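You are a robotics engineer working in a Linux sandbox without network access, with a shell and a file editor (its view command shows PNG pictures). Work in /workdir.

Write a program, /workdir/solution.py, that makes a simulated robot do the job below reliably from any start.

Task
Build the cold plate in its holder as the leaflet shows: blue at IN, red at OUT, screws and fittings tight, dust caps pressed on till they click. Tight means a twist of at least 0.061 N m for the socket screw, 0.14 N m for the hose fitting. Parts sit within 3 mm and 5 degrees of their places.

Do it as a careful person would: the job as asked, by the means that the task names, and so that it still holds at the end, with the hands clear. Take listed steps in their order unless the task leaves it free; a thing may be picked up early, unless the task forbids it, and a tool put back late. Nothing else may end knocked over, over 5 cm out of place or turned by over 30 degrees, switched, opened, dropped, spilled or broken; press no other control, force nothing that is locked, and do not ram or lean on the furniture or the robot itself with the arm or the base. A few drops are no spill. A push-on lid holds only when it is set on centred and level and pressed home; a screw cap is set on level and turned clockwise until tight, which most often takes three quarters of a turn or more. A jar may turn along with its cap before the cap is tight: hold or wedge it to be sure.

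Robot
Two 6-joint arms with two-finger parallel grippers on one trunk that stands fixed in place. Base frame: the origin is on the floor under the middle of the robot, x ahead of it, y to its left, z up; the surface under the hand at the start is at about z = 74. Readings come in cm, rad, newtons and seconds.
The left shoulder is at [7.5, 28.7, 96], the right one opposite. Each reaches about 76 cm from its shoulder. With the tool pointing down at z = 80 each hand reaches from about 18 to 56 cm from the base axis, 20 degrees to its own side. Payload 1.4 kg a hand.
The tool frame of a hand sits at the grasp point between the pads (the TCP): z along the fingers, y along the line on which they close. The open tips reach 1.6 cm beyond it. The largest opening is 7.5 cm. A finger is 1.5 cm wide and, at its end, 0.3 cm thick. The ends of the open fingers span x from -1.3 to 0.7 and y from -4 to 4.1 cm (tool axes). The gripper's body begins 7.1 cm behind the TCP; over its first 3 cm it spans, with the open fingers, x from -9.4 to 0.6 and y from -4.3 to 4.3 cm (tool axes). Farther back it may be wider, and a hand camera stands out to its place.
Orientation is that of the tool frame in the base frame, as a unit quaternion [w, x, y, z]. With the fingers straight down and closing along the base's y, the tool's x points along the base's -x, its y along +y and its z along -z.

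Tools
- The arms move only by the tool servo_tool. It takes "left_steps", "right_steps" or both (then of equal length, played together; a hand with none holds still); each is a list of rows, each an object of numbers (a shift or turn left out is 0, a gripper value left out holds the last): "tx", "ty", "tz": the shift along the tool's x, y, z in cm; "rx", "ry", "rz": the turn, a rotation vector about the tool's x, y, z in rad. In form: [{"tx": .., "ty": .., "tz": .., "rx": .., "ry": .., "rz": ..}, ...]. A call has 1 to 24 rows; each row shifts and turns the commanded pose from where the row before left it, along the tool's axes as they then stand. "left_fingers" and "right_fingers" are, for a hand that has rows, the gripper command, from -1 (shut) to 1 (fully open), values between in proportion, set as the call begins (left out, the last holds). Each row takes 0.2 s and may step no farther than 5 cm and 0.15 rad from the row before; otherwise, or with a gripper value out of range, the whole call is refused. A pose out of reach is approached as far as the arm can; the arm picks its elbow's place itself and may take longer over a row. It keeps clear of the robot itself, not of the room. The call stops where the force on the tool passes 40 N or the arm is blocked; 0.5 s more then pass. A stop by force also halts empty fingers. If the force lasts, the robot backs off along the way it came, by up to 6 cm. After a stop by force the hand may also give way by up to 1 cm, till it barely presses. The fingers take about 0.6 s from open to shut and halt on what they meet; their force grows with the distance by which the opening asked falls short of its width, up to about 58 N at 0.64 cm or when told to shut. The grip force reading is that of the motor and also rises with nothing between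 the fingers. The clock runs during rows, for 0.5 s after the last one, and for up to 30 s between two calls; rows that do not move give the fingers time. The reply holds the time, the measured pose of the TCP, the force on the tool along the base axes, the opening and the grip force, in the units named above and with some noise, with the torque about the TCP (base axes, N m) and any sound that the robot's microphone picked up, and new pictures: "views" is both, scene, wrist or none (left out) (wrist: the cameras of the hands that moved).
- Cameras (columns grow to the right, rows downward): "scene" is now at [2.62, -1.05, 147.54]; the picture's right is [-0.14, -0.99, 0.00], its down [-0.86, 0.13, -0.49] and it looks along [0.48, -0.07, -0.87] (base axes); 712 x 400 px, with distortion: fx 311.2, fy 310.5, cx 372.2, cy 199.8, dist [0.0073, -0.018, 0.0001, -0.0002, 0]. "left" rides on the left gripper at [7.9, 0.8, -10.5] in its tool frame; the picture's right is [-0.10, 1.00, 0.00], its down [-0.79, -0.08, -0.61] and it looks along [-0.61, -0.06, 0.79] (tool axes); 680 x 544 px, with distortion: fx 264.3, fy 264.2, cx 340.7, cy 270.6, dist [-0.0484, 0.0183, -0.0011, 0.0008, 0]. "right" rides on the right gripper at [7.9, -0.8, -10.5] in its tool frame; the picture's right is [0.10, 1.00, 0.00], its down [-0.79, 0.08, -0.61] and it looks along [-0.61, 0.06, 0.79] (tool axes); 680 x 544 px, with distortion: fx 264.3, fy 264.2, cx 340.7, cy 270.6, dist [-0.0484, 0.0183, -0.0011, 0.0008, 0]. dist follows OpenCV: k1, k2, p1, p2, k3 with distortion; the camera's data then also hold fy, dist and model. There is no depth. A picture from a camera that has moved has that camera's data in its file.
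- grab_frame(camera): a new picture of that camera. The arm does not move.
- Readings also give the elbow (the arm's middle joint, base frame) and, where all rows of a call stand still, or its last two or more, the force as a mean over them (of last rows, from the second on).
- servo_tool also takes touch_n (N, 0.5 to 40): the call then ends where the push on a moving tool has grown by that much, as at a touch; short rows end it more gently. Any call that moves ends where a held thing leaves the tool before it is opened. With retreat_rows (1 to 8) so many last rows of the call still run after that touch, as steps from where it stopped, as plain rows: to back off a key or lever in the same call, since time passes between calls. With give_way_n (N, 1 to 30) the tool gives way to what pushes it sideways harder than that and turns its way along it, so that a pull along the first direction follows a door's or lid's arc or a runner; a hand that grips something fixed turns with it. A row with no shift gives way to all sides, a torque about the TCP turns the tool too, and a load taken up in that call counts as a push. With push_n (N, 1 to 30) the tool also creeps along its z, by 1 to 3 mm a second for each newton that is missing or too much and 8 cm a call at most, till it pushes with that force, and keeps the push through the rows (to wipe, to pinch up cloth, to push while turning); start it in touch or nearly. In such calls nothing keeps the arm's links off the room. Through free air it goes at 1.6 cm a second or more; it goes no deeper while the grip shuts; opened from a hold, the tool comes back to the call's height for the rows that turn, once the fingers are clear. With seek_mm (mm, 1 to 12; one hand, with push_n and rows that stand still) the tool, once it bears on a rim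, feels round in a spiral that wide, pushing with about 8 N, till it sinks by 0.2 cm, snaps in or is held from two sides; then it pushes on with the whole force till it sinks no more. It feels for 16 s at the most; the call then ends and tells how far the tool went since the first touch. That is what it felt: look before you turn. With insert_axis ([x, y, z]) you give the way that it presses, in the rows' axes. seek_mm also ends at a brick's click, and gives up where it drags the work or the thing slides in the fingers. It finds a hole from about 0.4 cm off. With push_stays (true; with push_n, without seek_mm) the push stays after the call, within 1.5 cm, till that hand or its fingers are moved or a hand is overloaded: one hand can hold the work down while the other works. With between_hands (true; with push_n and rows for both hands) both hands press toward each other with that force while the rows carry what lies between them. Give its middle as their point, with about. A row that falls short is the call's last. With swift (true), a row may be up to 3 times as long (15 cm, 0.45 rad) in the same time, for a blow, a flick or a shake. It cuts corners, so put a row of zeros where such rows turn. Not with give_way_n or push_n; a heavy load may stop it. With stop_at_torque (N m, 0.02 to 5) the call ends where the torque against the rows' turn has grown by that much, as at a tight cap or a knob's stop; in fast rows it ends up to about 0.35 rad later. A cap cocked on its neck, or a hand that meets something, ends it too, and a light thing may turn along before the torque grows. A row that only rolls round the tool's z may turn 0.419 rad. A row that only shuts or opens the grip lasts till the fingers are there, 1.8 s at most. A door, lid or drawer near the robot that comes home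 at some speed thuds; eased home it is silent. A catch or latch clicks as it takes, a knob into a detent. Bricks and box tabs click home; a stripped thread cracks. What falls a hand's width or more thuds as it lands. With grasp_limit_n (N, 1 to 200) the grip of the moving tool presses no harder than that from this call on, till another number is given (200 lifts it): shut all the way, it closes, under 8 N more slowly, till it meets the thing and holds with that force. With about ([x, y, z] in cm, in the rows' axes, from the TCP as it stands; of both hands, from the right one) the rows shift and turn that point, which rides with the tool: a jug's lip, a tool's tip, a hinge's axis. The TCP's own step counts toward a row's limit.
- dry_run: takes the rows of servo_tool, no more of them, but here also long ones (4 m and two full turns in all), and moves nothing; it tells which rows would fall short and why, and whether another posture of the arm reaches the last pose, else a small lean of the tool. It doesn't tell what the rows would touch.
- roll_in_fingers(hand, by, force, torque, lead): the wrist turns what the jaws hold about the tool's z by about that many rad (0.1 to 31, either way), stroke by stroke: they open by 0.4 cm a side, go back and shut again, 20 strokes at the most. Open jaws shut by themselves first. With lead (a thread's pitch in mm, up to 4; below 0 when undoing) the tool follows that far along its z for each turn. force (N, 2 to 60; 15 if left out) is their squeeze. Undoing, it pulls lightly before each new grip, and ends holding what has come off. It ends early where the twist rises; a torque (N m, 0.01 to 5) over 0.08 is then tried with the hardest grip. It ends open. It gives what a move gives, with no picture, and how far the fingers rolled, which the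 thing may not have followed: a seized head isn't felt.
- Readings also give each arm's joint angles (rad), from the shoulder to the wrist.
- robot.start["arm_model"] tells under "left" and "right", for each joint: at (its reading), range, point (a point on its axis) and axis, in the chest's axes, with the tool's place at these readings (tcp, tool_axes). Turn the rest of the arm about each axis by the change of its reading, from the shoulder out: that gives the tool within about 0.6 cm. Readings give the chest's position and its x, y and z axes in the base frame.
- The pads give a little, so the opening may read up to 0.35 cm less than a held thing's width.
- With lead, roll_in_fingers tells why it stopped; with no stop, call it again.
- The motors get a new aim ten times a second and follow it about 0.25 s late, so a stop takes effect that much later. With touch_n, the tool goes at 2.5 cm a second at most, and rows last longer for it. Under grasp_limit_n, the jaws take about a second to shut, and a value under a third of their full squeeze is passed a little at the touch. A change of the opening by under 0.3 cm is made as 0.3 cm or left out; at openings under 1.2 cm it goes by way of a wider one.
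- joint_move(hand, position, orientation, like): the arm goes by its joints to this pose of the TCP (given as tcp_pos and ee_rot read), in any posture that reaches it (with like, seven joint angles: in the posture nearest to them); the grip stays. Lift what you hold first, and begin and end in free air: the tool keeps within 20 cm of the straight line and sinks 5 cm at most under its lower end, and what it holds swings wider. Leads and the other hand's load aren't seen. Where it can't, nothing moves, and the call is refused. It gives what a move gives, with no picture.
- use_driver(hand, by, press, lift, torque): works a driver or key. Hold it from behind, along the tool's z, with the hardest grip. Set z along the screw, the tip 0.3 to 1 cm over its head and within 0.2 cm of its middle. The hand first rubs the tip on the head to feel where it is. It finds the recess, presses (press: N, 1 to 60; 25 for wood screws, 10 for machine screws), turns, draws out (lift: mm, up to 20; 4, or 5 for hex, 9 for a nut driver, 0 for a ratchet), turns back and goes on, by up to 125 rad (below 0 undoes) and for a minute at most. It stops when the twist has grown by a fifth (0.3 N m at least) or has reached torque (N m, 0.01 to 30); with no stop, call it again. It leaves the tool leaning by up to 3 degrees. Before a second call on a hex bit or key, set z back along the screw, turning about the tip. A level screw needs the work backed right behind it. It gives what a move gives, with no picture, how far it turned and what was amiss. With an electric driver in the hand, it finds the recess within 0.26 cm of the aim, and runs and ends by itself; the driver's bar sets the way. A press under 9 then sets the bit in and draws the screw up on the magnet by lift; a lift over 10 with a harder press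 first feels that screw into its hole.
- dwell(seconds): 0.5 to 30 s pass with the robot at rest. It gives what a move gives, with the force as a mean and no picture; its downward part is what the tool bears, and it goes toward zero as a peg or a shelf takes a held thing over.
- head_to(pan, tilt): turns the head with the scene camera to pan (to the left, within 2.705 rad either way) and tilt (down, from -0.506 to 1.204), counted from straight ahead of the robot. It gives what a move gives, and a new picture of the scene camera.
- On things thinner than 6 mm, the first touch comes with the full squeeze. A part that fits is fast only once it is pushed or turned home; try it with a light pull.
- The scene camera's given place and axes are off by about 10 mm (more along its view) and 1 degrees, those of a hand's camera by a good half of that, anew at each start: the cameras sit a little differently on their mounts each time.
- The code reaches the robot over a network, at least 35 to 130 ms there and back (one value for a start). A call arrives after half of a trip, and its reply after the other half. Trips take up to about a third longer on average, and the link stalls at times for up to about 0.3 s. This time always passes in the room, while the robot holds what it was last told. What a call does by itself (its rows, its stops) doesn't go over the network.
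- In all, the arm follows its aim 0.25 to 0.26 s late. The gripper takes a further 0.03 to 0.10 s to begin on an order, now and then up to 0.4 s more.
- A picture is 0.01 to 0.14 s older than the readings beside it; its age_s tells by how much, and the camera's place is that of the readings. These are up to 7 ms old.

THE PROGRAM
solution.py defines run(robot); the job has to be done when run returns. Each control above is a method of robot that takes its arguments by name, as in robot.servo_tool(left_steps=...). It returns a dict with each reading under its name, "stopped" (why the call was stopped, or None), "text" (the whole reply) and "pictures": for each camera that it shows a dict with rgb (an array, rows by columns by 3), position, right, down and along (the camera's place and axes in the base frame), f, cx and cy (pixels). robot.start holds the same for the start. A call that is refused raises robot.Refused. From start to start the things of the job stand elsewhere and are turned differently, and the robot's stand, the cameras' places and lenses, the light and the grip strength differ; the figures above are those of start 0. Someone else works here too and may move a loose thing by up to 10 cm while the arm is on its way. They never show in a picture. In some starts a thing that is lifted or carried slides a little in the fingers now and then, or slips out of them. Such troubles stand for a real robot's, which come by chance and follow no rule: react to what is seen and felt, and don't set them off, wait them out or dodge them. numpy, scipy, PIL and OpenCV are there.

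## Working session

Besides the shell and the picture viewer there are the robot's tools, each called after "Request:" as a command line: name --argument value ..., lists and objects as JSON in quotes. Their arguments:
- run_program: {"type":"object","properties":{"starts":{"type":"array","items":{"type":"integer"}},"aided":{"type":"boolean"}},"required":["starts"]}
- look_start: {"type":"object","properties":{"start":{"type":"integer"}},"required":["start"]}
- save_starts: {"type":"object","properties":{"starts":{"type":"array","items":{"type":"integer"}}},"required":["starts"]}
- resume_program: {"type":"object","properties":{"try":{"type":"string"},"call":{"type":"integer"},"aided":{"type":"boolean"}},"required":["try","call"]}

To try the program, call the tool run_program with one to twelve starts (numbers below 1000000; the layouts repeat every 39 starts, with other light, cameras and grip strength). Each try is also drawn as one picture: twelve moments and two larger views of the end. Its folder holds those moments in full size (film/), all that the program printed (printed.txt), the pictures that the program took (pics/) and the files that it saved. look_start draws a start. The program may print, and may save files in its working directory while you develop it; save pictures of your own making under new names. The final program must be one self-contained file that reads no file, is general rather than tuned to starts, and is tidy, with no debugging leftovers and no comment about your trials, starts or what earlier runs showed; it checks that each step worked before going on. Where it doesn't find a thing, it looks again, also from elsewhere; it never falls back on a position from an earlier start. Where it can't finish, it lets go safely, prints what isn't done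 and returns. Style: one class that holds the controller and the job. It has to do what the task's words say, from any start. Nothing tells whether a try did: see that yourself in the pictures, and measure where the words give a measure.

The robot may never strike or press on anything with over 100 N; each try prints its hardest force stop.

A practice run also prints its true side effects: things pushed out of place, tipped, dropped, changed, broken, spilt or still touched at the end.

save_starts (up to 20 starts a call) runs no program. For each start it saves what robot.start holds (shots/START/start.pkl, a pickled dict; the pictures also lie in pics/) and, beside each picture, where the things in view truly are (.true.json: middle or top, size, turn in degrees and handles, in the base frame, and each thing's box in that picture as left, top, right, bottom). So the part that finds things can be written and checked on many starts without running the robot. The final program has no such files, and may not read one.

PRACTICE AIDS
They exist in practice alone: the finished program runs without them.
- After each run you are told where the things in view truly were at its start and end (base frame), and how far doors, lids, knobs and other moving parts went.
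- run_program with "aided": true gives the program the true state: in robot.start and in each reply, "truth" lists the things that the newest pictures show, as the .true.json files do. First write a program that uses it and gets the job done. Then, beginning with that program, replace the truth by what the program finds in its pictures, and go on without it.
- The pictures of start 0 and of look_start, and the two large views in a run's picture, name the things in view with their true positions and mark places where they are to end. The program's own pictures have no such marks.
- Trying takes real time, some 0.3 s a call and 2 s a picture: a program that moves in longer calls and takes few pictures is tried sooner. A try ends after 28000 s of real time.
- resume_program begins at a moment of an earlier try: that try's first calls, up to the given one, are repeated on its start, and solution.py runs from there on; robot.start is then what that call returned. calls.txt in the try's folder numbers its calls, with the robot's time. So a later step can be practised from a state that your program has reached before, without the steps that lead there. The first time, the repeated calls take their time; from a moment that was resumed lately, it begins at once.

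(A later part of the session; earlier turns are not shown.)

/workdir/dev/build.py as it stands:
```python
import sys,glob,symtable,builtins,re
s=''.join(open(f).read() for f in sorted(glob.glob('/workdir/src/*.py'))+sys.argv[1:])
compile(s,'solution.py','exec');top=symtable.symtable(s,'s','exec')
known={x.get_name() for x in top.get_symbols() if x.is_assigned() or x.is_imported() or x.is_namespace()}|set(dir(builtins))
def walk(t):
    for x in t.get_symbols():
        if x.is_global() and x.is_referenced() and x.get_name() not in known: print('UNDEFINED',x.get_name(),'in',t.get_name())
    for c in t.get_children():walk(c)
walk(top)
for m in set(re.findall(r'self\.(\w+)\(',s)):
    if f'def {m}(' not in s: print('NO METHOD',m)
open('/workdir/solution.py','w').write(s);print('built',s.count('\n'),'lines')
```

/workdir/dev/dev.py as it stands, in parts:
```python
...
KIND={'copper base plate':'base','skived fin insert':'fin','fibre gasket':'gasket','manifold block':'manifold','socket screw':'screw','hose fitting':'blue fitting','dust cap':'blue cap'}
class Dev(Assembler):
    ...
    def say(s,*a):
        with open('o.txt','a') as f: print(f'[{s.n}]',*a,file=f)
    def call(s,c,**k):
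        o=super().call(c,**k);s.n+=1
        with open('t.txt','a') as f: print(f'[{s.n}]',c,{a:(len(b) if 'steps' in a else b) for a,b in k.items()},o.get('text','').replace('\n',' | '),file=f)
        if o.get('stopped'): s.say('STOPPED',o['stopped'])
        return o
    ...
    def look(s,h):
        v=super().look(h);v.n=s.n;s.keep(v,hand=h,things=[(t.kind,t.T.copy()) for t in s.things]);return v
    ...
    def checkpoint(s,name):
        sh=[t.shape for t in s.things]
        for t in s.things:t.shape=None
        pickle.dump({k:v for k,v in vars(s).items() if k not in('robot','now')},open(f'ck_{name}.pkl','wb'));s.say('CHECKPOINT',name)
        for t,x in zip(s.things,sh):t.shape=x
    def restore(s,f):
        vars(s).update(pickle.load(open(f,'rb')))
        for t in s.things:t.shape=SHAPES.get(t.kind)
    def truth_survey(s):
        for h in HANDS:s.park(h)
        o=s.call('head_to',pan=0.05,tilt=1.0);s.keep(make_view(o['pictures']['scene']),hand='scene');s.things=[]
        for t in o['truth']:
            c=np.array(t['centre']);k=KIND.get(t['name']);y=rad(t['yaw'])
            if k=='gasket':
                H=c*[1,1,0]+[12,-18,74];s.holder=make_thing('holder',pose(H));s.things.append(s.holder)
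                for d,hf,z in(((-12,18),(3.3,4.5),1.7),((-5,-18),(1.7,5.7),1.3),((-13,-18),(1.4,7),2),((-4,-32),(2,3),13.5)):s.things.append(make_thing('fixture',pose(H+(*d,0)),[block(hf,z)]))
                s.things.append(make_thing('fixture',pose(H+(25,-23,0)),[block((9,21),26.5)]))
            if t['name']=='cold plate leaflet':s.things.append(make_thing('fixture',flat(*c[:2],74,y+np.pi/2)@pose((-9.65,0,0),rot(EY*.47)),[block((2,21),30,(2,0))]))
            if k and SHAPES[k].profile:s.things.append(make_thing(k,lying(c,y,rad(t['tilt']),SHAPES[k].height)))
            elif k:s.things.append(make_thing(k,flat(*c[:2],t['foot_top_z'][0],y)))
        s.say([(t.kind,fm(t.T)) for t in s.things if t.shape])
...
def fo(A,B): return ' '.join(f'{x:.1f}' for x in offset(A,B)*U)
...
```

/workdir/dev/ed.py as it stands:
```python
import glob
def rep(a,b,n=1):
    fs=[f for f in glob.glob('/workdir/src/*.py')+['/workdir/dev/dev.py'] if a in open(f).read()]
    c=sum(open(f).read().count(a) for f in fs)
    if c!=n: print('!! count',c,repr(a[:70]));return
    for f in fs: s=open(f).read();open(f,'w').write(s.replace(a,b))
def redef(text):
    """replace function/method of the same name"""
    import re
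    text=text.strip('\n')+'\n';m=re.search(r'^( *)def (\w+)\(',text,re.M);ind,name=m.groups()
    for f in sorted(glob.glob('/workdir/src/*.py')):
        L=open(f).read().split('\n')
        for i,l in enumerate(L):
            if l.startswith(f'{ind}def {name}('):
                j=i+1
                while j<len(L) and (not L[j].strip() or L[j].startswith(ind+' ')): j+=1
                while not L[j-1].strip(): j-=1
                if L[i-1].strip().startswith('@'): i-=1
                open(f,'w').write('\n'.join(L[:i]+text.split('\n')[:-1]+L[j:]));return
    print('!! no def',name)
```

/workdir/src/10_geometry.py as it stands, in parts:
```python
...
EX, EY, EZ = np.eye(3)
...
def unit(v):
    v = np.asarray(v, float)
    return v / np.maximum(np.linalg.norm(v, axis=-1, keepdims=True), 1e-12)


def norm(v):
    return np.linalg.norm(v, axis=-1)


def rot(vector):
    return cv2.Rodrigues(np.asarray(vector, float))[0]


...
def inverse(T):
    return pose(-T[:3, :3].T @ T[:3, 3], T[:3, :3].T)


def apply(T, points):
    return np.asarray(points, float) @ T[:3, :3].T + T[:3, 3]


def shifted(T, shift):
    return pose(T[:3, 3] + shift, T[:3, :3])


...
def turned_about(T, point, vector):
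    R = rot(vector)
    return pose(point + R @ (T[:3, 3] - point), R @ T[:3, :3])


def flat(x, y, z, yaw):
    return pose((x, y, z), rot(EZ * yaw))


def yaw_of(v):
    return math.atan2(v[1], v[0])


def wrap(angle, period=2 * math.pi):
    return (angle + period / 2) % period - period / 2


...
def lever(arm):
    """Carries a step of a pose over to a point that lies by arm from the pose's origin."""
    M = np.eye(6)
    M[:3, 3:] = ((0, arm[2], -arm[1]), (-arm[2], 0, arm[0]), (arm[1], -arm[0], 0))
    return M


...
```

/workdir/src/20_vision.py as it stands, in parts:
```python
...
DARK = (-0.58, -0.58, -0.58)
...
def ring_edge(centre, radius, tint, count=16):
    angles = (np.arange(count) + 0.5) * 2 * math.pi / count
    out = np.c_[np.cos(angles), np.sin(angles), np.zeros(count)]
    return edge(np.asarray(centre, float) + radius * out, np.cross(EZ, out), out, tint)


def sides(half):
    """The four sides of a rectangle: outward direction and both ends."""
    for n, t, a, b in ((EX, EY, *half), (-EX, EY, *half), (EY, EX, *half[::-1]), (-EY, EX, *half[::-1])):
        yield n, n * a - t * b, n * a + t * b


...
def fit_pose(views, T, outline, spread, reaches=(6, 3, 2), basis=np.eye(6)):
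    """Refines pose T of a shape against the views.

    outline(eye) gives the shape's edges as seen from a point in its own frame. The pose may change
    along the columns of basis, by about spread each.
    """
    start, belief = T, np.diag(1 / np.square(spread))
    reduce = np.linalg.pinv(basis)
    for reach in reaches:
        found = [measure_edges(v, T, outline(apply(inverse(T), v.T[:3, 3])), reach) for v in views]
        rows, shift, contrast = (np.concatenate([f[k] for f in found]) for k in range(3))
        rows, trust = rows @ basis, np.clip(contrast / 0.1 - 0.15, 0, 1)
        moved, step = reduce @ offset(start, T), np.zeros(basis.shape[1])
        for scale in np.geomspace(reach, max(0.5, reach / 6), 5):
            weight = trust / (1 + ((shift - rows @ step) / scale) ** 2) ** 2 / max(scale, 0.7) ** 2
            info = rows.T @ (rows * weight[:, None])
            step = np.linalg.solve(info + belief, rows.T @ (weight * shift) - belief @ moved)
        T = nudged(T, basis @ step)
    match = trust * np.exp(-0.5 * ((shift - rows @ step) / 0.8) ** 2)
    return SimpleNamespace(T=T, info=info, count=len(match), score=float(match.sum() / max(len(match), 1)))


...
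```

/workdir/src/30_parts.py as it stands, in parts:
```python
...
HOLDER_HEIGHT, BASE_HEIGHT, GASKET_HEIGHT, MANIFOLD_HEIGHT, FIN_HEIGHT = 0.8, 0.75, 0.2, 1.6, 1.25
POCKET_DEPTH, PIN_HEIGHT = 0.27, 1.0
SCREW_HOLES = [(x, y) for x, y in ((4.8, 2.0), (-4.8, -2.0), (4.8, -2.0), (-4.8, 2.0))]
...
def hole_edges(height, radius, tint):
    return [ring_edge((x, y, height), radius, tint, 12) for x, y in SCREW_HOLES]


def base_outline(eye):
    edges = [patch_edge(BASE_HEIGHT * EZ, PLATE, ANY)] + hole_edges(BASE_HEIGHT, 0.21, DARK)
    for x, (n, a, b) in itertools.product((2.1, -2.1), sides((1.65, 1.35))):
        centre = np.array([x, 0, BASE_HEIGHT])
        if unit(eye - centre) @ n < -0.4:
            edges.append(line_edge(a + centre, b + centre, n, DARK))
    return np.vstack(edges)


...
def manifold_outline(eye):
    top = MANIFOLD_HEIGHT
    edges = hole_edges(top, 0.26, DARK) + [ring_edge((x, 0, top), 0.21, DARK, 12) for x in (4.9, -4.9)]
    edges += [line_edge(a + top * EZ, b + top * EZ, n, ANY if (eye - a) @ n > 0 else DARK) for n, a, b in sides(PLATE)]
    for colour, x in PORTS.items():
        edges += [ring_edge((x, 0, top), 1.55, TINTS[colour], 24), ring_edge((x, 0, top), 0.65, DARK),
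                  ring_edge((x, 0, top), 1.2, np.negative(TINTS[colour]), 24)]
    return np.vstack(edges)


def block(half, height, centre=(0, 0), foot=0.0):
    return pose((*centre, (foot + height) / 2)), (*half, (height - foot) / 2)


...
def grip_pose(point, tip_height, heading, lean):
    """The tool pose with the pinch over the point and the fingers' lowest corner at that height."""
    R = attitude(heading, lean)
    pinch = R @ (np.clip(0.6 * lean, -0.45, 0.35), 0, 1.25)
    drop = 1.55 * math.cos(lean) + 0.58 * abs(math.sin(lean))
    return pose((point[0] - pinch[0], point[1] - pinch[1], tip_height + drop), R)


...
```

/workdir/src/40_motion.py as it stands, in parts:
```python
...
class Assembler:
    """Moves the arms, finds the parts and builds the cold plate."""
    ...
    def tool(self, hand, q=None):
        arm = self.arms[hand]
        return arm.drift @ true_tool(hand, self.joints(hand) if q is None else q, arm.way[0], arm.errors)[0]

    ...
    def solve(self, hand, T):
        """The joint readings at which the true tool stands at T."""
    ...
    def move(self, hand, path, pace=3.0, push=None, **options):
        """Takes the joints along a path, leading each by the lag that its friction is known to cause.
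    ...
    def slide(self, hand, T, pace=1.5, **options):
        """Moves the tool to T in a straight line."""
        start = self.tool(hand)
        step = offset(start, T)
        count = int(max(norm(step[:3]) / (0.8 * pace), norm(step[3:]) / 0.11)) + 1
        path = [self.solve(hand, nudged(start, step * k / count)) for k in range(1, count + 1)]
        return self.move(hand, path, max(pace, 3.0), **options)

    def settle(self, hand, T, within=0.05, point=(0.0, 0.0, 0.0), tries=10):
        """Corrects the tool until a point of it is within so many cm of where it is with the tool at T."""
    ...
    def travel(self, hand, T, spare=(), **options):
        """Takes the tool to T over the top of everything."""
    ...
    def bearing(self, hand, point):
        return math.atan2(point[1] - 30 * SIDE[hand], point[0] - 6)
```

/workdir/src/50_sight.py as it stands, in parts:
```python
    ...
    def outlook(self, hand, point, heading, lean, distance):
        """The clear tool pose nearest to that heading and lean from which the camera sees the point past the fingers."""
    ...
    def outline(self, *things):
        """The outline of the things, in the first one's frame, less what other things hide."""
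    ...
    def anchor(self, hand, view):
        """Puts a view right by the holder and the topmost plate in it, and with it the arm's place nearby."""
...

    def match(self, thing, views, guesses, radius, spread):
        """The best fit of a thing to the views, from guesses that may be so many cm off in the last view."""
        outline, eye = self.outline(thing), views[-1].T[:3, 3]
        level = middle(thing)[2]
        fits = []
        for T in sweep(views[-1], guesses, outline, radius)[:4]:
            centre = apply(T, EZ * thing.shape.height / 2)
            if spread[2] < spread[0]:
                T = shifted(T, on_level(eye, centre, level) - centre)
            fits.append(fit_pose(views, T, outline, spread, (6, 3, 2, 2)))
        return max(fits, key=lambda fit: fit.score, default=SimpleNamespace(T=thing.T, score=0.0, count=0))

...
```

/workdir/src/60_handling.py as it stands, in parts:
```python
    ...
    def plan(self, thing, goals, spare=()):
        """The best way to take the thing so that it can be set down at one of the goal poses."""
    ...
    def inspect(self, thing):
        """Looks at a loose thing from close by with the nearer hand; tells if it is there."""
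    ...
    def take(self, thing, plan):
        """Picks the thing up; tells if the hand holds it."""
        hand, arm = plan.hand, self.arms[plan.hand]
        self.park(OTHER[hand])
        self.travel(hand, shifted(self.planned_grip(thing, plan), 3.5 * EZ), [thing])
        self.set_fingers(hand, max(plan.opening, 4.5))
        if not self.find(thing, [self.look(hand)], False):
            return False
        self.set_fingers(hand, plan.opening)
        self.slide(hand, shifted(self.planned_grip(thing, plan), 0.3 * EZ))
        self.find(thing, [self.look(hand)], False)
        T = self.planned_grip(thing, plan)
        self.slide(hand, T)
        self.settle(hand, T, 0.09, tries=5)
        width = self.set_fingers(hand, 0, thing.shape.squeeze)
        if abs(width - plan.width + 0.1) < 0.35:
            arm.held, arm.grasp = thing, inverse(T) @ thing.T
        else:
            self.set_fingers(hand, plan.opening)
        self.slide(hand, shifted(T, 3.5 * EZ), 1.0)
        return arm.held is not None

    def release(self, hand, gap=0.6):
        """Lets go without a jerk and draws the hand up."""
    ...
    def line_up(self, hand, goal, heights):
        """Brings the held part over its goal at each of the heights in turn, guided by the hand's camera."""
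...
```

View /tmp/a.png

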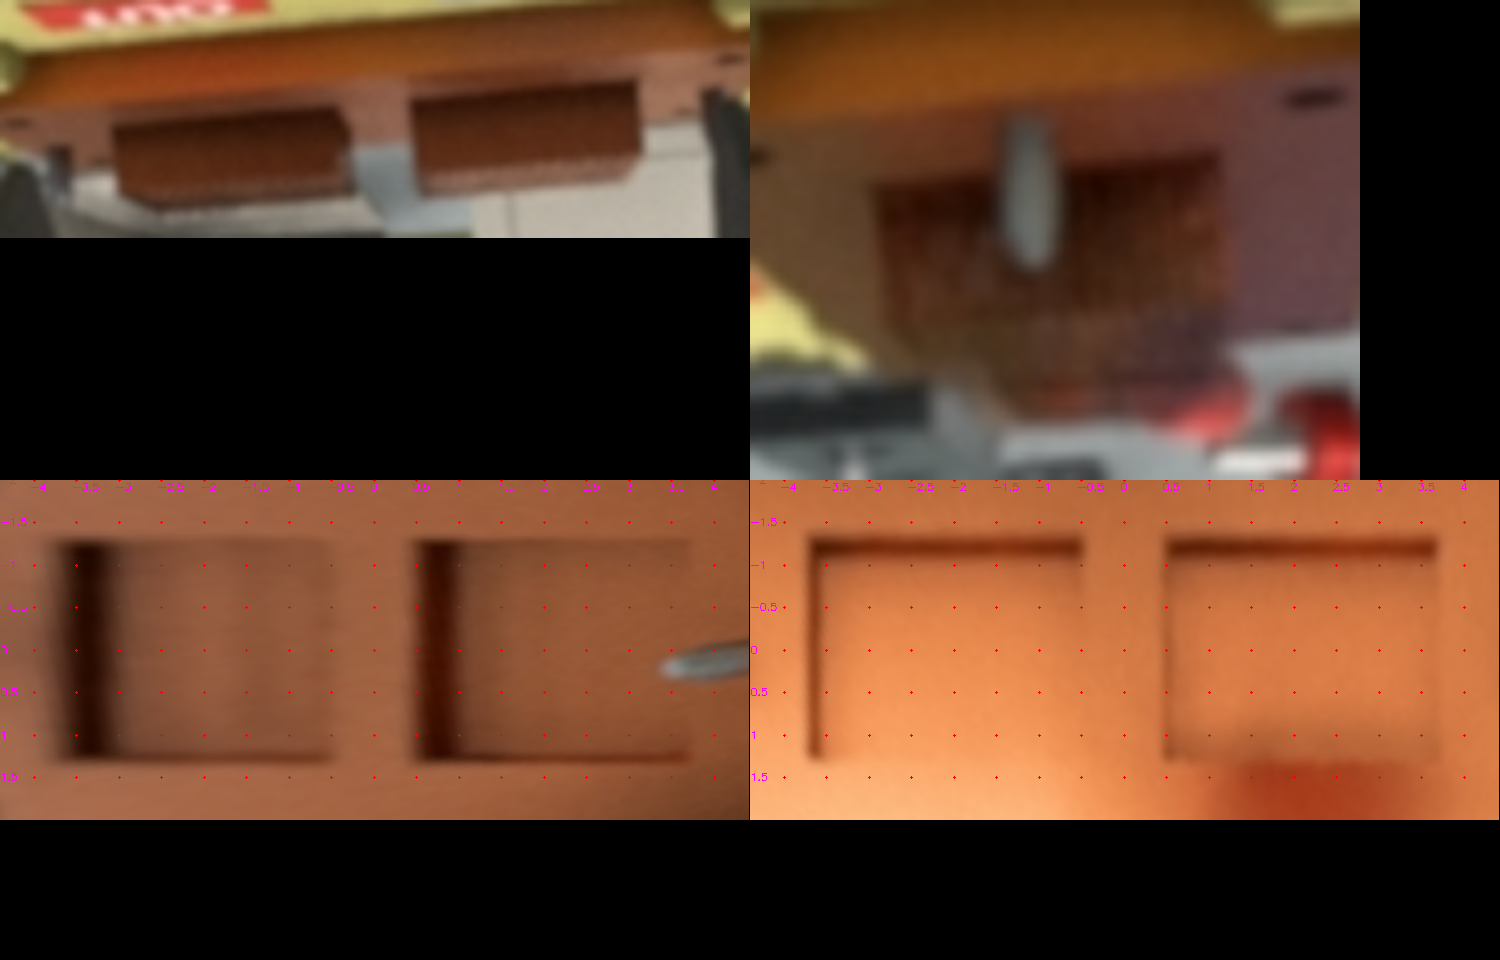

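```bash
cd /workdir && cat >> dev/dev.py <<'E'
def tr(s,h,ks):
    s.call('grab_frame',camera=h);s.say([(KIND[x['name']],x['centre'],x['yaw'],x['tilt'],x['foot_top_z']) for x in s.now['truth'] if KIND.get(x['name']) in ks and norm(x['centre']-s.holder.T[:3,3])<9])
E
cat > dev/e6.py <<'E'
def main(s):
    s.restore('/workdir/runs/016_start8/ck_fin.pkl');h='left';a=s.arms[h]
    for t in s.things:
        if t.kind!='fin':continue
        c=t.T[:3,3];T=grip_pose(c,76.68,s.bearing(h,c),.45)
        s.travel(h,shifted(T,EZ*1.5),left_fingers=-.9);s.slide(h,shifted(T,.2*EZ));s.settle(h,shifted(T,.2*EZ),.1)
        for F in(6,12,20):
            s.move(h,[s.solve(h,shifted(T,-.02*F*EZ))]*2,push=F);s.say(fo(T,s.tool(h)),s.now['left_wrist_force']);tr(s,h,['fin'])
        for r in(.3,.6):
            circle=[r*rot(EZ*x)[:,0] for x in np.arange(0,6.3,.52)]+[0]
            s.move(h,[s.solve(h,shifted(T,p-.2*EZ)) for p in circle],push=8);s.say(fo(T,s.tool(h)),s.now['left_wrist_force']);tr(s,h,['fin'])
        s.slide(h,shifted(T,3*EZ));tr(s,h,['fin'])
E
python dev/build.py dev/dev.py dev/e6.py
```

```text
built 1094 lines
```

Request:
resume_program --try "016_start8" --call 162 --aided true

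```text
start 8: the program ran to its end; ended at 224 s after 30 calls; force stops 0; side effects: none; picture: runs/019_start8/film.png
truly, at the start (base frame, cm): copper base plate middle [50.7, 30.4, 74.9], turned -98.0 degrees; skived fin insert middle [40.9, 43.5, 74.6], turned -27.0 degrees; skived fin insert middle [47.0, 16.9, 74.6], turned 69.0 degrees; fibre gasket middle [41.5, 26.0, 75.8], turned -90.0 degrees; manifold block middle [52.4, 47.2, 74.8], turned -88.0 degrees; socket screw middle [48.3, -8.0, 75.7], turned 18.0 degrees; socket screw middle [40.3, 12.6, 74.3], turned -170.0 degrees; socket screw middle [40.5, -11.5, 75.7], turned -90.0 degrees; socket screw middle [45.2, -22.8, 74.3], turned -157.0 degrees; hose fitting middle [41.4, 5.9, 75.1], turned -20.0 degrees; dust cap middle [61.5, 4.9, 74.7], turned -122.0 degrees; hose fitting middle [55.7, -13.1, 75.1], turned 156.0 degrees; dust cap middle [54.0, -7.3, 74.7], turned 116.0 degrees; hex driver middle [50.1, -24.1, 80.9], turned -90.0 degrees; cold plate leaflet middle [72.3, 30.8, 87.3], turned -86.0 degrees
truly, at the end (base frame, cm): copper base plate middle [53.5, 8.0, 75.7], turned 90.0 degrees; skived fin insert middle [53.6, 10.1, 75.9], turned -90.0 degrees; skived fin insert middle [53.6, 5.8, 75.9], turned 90.0 degrees; fibre gasket middle [41.5, 26.0, 75.8], turned -90.0 degrees; manifold block middle [52.4, 47.2, 74.8], turned -88.0 degrees; socket screw middle [48.3, -8.0, 75.7], turned 18.0 degrees; socket screw middle [40.3, 12.6, 74.3], turned -170.0 degrees; socket screw middle [45.2, -22.8, 74.3], turned -157.0 degrees; hose fitting middle [41.4, 5.9, 75.1], turned -20.0 degrees; dust cap middle [61.5, 4.9, 74.7], turned -122.0 degrees; hose fitting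 middle [55.7, -13.1, 75.1], turned 156.0 degrees; dust cap middle [54.0, -7.3, 74.7], turned 116.0 degrees; hex driver middle [50.1, -24.1, 80.9], turned -90.0 degrees; cold plate leaflet middle [72.3, 30.8, 87.3], turned -86.0 degrees; fansink leaflet middle [75.6, -15.0, 87.3], turned 90.0 degrees
```

```bash
cd /workdir && d=$(ls -d runs/*|tail -1); cat $d/o.txt; grep -o -i 'sound[^|]*\|heard[^|]*' $d/t.txt
```

```text
[165] settle True 1 calls -0.1 0.3 -0.9 0.1 -0.2 0.0
[166] -2.0 0.3 -2.7 0.1 0.2 -0.2 [-5.1, 1.3, 7.7]
[167] [('fin', [53.5, 10.1, 76.0], -90.0, 3, [75.3, 76.8]), ('fin', [53.6, 5.8, 76.0], 90.0, 1, [75.3, 76.7])]
[168] -1.9 0.7 -5.3 0.2 0.5 -0.1 [-5.5, 1.9, 14.0]
[169] [('fin', [53.6, 10.1, 75.9], -90.0, 0, [75.3, 76.6]), ('fin', [53.6, 5.8, 76.0], 90.0, 1, [75.3, 76.7])]
[170] -2.1 0.5 -6.7 -0.0 0.5 0.0 [-2.1, 0.6, 19.8]
[171] [('fin', [53.6, 10.1, 75.9], -90.0, 0, [75.3, 76.6]), ('fin', [53.6, 5.8, 76.0], 90.0, 1, [75.3, 76.7])]
[172] -0.5 1.5 -3.0 -0.2 0.2 0.1 [2.2, -1.4, 9.9]
[173] [('fin', [53.6, 10.1, 75.9], -90.0, 0, [75.3, 76.6]), ('fin', [53.6, 5.8, 76.0], 90.0, 1, [75.3, 76.7])]
[174] -0.8 0.4 -2.7 0.0 0.2 0.2 [1.6, -0.9, 8.9]
[175] [('fin', [53.6, 10.1, 75.9], -90.0, 0, [75.3, 76.6]), ('fin', [53.6, 5.8, 76.0], 90.0, 1, [75.3, 76.7])]
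[177] [('fin', [53.6, 10.1, 75.9], -90.0, 0, [75.3, 76.6]), ('fin', [53.6, 5.8, 76.0], 90.0, 1, [75.3, 76.7])]
[180] settle True 1 calls -0.5 0.5 -1.5 -0.0 0.0 -0.2
[181] -1.9 0.6 -3.0 0.3 0.3 -0.1 [-1.5, 2.0, 6.8]
[182] [('fin', [53.6, 10.1, 75.9], -90.0, 0, [75.3, 76.6]), ('fin', [53.5, 5.8, 76.0], 90.0, 1, [75.3, 76.7])]
[183] -2.6 -0.2 -5.1 0.2 0.5 -0.2 [-4.0, 0.7, 13.0]
[184] [('fin', [53.6, 10.1, 75.9], -90.0, 0, [75.3, 76.6]), ('fin', [53.6, 5.8, 75.9], 90.0, 0, [75.3, 76.6])]
[185] -3.0 0.5 -6.6 0.1 0.6 -0.0 [-1.6, -0.1, 19.8]
[186] [('fin', [53.6, 10.1, 75.9], -90.0, 0, [75.3, 76.6]), ('fin', [53.6, 5.8, 75.9], 90.0, 0, [75.3, 76.6])]
[187] -1.2 1.3 -2.6 -0.1 0.3 0.1 [2.9, -0.6, 7.9]
[188] [('fin', [53.6, 10.1, 75.9], -90.0, 0, [75.3, 76.6]), ('fin', [53.6, 5.8, 75.9], 90.0, 0, [75.3, 76.6])]
[189] -1.5 0.4 -2.9 0.3 -0.1 0.2 [-0.5, 1.6, 8.2]
[190] [('fin', [53.6, 10.1, 75.9], -90.0, 0, [75.3, 76.6]), ('fin', [53.6, 5.8, 75.9], 90.0, 0, [75.3, 76.6])]
[192] [('fin', [53.6, 10.1, 75.9], -90.0, 0, [75.3, 76.6]), ('fin', [53.6, 5.8, 75.9], 90.0, 0, [75.3, 76.6])]
```

```bash
cd /workdir
python - <<'E'
exec(open('dev/ed.py').read())
rep('POCKET_DEPTH, PIN_HEIGHT = 0.27','POCKET_DEPTH, PIN_HEIGHT = 0.25')
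rep('sides((1.65, 1.35))','sides((1.62, 1.32))')
rep('hole_edges(top, 0.26, DARK) + [ring_edge((x, 0, top), 0.21,','hole_edges(top, 0.25, DARK) + [ring_edge((x, 0, top), 0.19,')
rep('ring_edge((x, 0, top), 1.55,','ring_edge((x, 0, top + 0.02), 1.52,');rep('ring_edge((x, 0, top), 1.2,','ring_edge((x, 0, top + 0.02), 1.11,')
rep('/ max(scale, 0.7) ** 2','/ max(3 * scale, 2) ** 2')
rep('def match(self, thing, views, guesses, radius, spread):','def match(self, thing, views, guesses, radius, spread, basis=np.eye(6)):')
rep('fit_pose(views, T, outline, spread, (6, 3, 2, 2)))','fit_pose(views, T, outline, spread, (6, 3, 2, 2), basis))')
redef('''
    def check_grasp(self, hand, *views):
        """Measures how the held part sits in the fingers, where it can slide and pivot; tells if it is there."""
        arm, tool = self.arms[hand], views[-1].tool
        pinch = apply(tool, 1.2 * EZ)
        basis = lever(arm.held.T[:3, 3] - pinch) @ np.kron(np.eye(2), tool[:3, :3])
        fit = fit_pose(views, arm.held.T, self.outline(arm.held), (0.02, 0.02, 0.02, 0.01, 0.015, 0.01), (4, 2, 2), basis)
        if fit.score < 0.65:
            guesses = [turned_about(arm.held.T, pinch, tool[:3, 1] * turn) for turn in np.arange(-0.3, 0.31, 0.06)]
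            slid = self.match(arm.held, views, guesses, 0.8, (0.2, 0.2, 0.2, 0.02, 0.1, 0.02), basis)
            fit = slid if slid.score > fit.score + 0.1 else fit
        if fit.score > 0.35:
            arm.held.T, arm.grasp = fit.T, inverse(tool) @ fit.T
        self.last_fit = fit
        return fit.score > 0.35
''')
rep('inverse(T) @ thing.T\n        else','squared_up(thing, inverse(self.tool(hand)) @ thing.T)\n        else')
s=open('src/30_parts.py').read().rstrip()+'''


def squared_up(thing, grasp):
    """The pose that a thing takes in the tool frame as the jaws close on it from that one."""
    across = grasp[1, :3] * (1, 1, 0)
    across = grasp[:3, :3] @ unit(across if thing.shape.profile else np.round(across))
    grasp = turned_about(grasp, 1.2 * EZ, np.cross(across, EY))
    return shifted(grasp, -EY * grasp[1, 3])


'''
open('src/30_parts.py','w').write(s)
redef('''
    def lower(self, hand, goal, push=1.5, near=0.1):
        """Lets the held part down into its seat, feeling round where it catches; gives the height that is left."""
        arm = self.arms[hand]
        T = goal @ inverse(arm.grasp)
        self.slide(hand, shifted(T, -0.1 * EZ), 0.25, push=0)
        for radius in (0.1, 0.2, 0.3, 0.4):
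            left = (self.tool(hand) @ arm.grasp)[2, 3] - goal[2, 3]
            if left < near:
                break
            self.circle(hand, shifted(T, left * EZ), radius, push)
        return (self.tool(hand) @ arm.grasp)[2, 3] - goal[2, 3]

    def circle(self, hand, T, radius, push):
        steps = [radius * rot(EZ * angle)[:, 0] for angle in np.arange(0, 6.3, 0.52)] + [0]
        self.move(hand, [self.solve(hand, shifted(T, step)) for step in steps], push=push)
''')
rep("((-12,18),(3.3,4.5),1.7),","((-12,18),(1.6,4.5),1.7),((-12,21),(3.3,.45),1.7),((-12,15),(3.3,.45),1.7),")
open('dev/dev.py','a').write('''def _cg(s,h,*v):
    g=s.arms[h].grasp;r=Assembler.check_grasp(s,h,*v);s.say('grasp',r,f'{s.last_fit.score:.2f} n{s.last_fit.count}',fo(g,s.arms[h].grasp));return r
Dev.check_grasp=_cg
''')
E
cat > dev/e5.py <<'E'
def main(s):
    s.restore('/workdir/runs/016_start8/ck_cal.pkl')
    f=[t for t in s.things if t.kind=='fixture'][0];f.boxes=[block((1.6,4.5),1.7),block((3.3,.45),1.7,(0,3)),block((3.3,.45),1.7,(0,-3))]
    get=lambda k:[t for t in s.things if t.kind==k and not t.fitted][0]
    base=get('base');seat=s.holder.T@flat(0,0,HOLDER_HEIGHT,-np.pi/2)
    for k,rel,gate,up in(('base',(0,0,0),.7,0),('fin',(2.1,0,.5),.45,.17),('fin',(-2.1,0,.5),.45,.17),('gasket',(0,0,.75),1.15,.4),('manifold',(0,0,.95),.95,0)):
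        t=get(k);s.inspect(t);goals=[seat@flat(*rel,y) for y in ((0,) if k=='manifold' else (0,np.pi))]
        p=s.plan(t,goals,[x for x in s.things if x.fitted]+[s.holder]);h=p.hand
        assert s.take(t,p)
        s.travel(h,shifted(p.goal,3.5*EZ)@inverse(s.arms[h].grasp))
        s.line_up(h,p.goal,(gate+.2,gate));s.lower(h,shifted(p.goal,EZ*up))
        s.release(h);t.T=p.goal
        if k=='fin':
            c=t.T[:3,3];T=grip_pose(c,76.6,s.bearing(h,c),.45)
            s.travel(h,shifted(T,EZ*1.5),left_fingers=-.7);s.slide(h,shifted(T,.3*EZ));s.settle(h,shifted(T,.3*EZ),.1)
            for F in(6,20):s.move(h,[s.solve(h,shifted(T,-.02*F*EZ))]*2,push=F)
            s.slide(h,shifted(T,3*EZ))
        s.travel(h,s.outlook(h,seat[:3,3],s.bearing(h,seat[:3,3]),.2,9),**{h+'_fingers':1.})
        v=s.anchor(h,s.look(h));f=s.match(t,[v],[t.T],.5,(.3,.3,.3,.05,.05,.05));t.fitted=True
        tr(s,h,[k])
        if k=='base': t.T=s.match(t,[v],[t.T],.5,(.3,.3,.01,.001,.001,.05)).T;seat=flat(*t.T[:2,3],74.8,-np.pi/2+wrap(yaw_of(t.T[:3,0])+np.pi/2,np.pi))
        s.checkpoint(k)
E
python dev/build.py dev/dev.py dev/e5.py
```

```text
built 1123 lines
```

Request:
resume_program --try "016_start8" --call 37 --aided true

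```text
start 8: the program ran to its end; ended at 274 s after 205 calls; force stops 0; side effects: none; picture: runs/020_start8/film.png
truly, at the start (base frame, cm): copper base plate middle [50.7, 30.4, 74.9], turned -98.0 degrees; skived fin insert middle [40.9, 43.5, 74.6], turned -27.0 degrees; skived fin insert middle [47.0, 16.9, 74.6], turned 69.0 degrees; fibre gasket middle [41.5, 26.0, 75.8], turned -90.0 degrees; manifold block middle [52.4, 47.2, 74.8], turned -88.0 degrees; socket screw middle [48.3, -8.0, 75.7], turned 18.0 degrees; socket screw middle [40.3, 12.6, 74.3], turned -170.0 degrees; socket screw middle [40.5, -11.5, 75.7], turned -90.0 degrees; socket screw middle [45.2, -22.8, 74.3], turned -157.0 degrees; hose fitting middle [41.4, 5.9, 75.1], turned -20.0 degrees; dust cap middle [61.5, 4.9, 74.7], turned -122.0 degrees; hose fitting middle [55.7, -13.1, 75.1], turned 156.0 degrees; dust cap middle [54.0, -7.3, 74.7], turned 116.0 degrees; hex driver middle [50.1, -24.1, 80.9], turned -90.0 degrees; cold plate leaflet middle [72.3, 30.8, 87.3], turned -86.0 degrees
truly, at the end (base frame, cm): copper base plate middle [53.5, 8.0, 75.7], turned 90.0 degrees; skived fin insert middle [53.6, 5.9, 75.9], turned -90.0 degrees; skived fin insert middle [53.6, 10.0, 76.1], turned 89.0 degrees; fibre gasket middle [53.6, 8.0, 75.7], turned -90.0 degrees; manifold block middle [53.6, 8.0, 76.7], turned -90.0 degrees; socket screw middle [48.3, -8.0, 75.7], turned 18.0 degrees; socket screw middle [40.3, 12.6, 74.3], turned -170.0 degrees; socket screw middle [40.5, -11.5, 75.7], turned -90.0 degrees; socket screw middle [45.2, -22.8, 74.3], turned -157.0 degrees; hose fitting middle [41.4, 5.9, 75.1], turned -20.0 degrees; dust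 cap middle [61.5, 4.9, 74.7], turned -122.0 degrees; hose fitting middle [55.7, -13.1, 75.1], turned 156.0 degrees; dust cap middle [54.0, -7.3, 74.7], turned 116.0 degrees; cold plate leaflet middle [72.3, 30.8, 87.3], turned -86.0 degrees; hex driver middle [50.1, -24.1, 80.9], turned -90.0 degrees; fansink leaflet middle [75.6, -15.0, 87.3], turned 90.0 degrees
```

```bash
cd /workdir && d=$(ls -d runs/*|tail -1); grep -v 'anchor\|match' $d/o.txt
```

```text
[39] plan base left hd82 lean31 m7.75 goal(53.50,8.00,74.80|y90.0 t0.0@0)
[51] settle False 5 calls -0.5 -1.1 -0.3 -0.0 0.2 0.1
[54] take True w5.59
[57] grasp True 0.74 n199 0.1 0.0 0.1 0.0 -0.3 0.2
[68] settle False 10 calls 0.5 -0.1 1.2 0.5 -0.2 0.2
[69] grasp True 0.88 n199 0.2 0.0 0.1 0.0 0.2 0.0
[79] settle True 9 calls -0.3 0.2 -0.8 -0.4 0.0 -0.0
[81] lower 0.04 2 calls
[87] [('base', [53.5, 8.0, 75.7], 90.0, 0, [74.8, 76.5])]
[87] CHECKPOINT base
[89] plan fin left hd61 lean24 m8.12 goal(53.52,5.88,75.30|y-90.1 t0.0@0)
[97] settle True 1 calls 0.0 -0.8 -0.6 -0.2 -0.1 0.0
[100] take True w3.19
[102] grasp True 0.97 n67 -0.6 -0.0 -0.6 -0.1 0.8 0.2
[113] settle False 10 calls -0.5 -0.6 0.1 -0.2 0.1 -0.3
[114] grasp True 0.85 n67 -0.0 -0.0 0.0 -0.0 -0.1 0.0
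[125] settle False 10 calls 0.7 -0.2 0.0 -0.2 0.0 -0.0
[126] lower -0.14 1 calls
[133] settle True 2 calls -0.1 0.4 -0.0 -0.0 -0.2 -0.1
[139] [('fin', [53.6, 5.9, 75.9], -90.0, 0, [75.3, 76.6])]
[139] CHECKPOINT fin
[141] plan fin left hd-21 lean17 m8.21 goal(53.53,10.08,75.30|y89.9 t0.0@0)
[149] settle True 1 calls -0.3 0.0 0.4 0.2 0.2 0.0
[152] take True w3.15
[154] grasp True 0.91 n71 -1.1 0.1 -0.4 -0.0 1.6 0.0
[157] settle True 2 calls 0.1 -0.2 -0.2 -0.0 -0.0 0.3
[158] grasp True 0.95 n71 -0.0 0.0 0.0 0.0 -0.1 -0.0
[165] settle True 6 calls 0.4 0.1 0.3 0.2 -0.2 -0.1
[166] lower 0.07 1 calls
[173] settle True 2 calls -0.3 -0.2 -0.2 -0.1 -0.1 -0.1
[179] [('fin', [53.6, 5.9, 75.9], -90.0, 0, [75.3, 76.6]), ('fin', [53.9, 10.0, 76.3], 90.0, 10, [75.3, 77.2])]
[179] CHECKPOINT fin
[181] plan gasket left hd-90 lean31 m7.73 goal(53.53,7.98,75.55|y-90.1 t0.0@0)
[189] settle True 1 calls -0.0 -0.2 -1.0 -0.1 -0.0 0.2
[192] take True w5.55
[194] grasp True 0.59 n300 0.1 0.0 0.0 0.2 -0.7 0.0
[199] settle True 4 calls -0.2 0.4 -0.6 -0.1 -0.1 0.2
[200] grasp True 0.64 n299 0.1 0.0 0.0 0.1 -0.2 0.1
[201] settle True 0 calls 0.1 -0.1 0.4 -0.0 -0.0 -0.1
[206] lower 0.19 5 calls
[212] [('gasket', [53.6, 8.0, 75.7], -90.0, 0, [75.6, 75.8])]
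[212] CHECKPOINT gasket
[214] plan manifold left hd-88 lean10 m7.12 goal(53.53,7.98,75.75|y-90.1 t0.0@0)
[222] settle True 1 calls 0.1 -0.7 -0.3 0.0 0.1 -0.3
[225] take True w5.59
[227] grasp True 0.84 n323 -0.1 -0.0 -0.0 -0.1 -0.0 -0.2
[231] settle True 3 calls 0.3 0.1 -0.7 -0.1 -0.3 0.2
[232] grasp True 0.89 n322 -0.0 0.0 0.0 -0.0 0.0 -0.1
[235] settle True 2 calls 0.2 0.1 -0.9 0.0 -0.0 -0.1
[236] lower 0.06 1 calls
[242] [('manifold', [53.6, 8.0, 76.7], -90.0, 1, [75.8, 77.7])]
[242] CHECKPOINT manifold
```

```bash
cd /workdir && ls && wc -l src/*.py dev/*.py
```

```text
dev
pics
runs
shots
solution.py
src
start0
   10 src/00_head.py
  209 src/10_geometry.py
  193 src/20_vision.py
  153 src/30_parts.py
  197 src/40_motion.py
  166 src/50_sight.py
  102 src/60_handling.py
   12 dev/build.py
   71 dev/dev.py
   20 dev/e1.py
   22 dev/e2.py
   26 dev/e3.py
   16 dev/e4.py
   22 dev/e5.py
   12 dev/e6.py
   20 dev/ed.py
   19 dev/kfit.py
   40 dev/kfit2.py
   41 dev/kfit3.py
   21 dev/kin.py
   33 dev/lib0.py
   38 dev/lib1.py
   16 dev/mont.py
   12 dev/o2.py
   62 dev/off.py
   13 dev/tab.py
 1546 total
```

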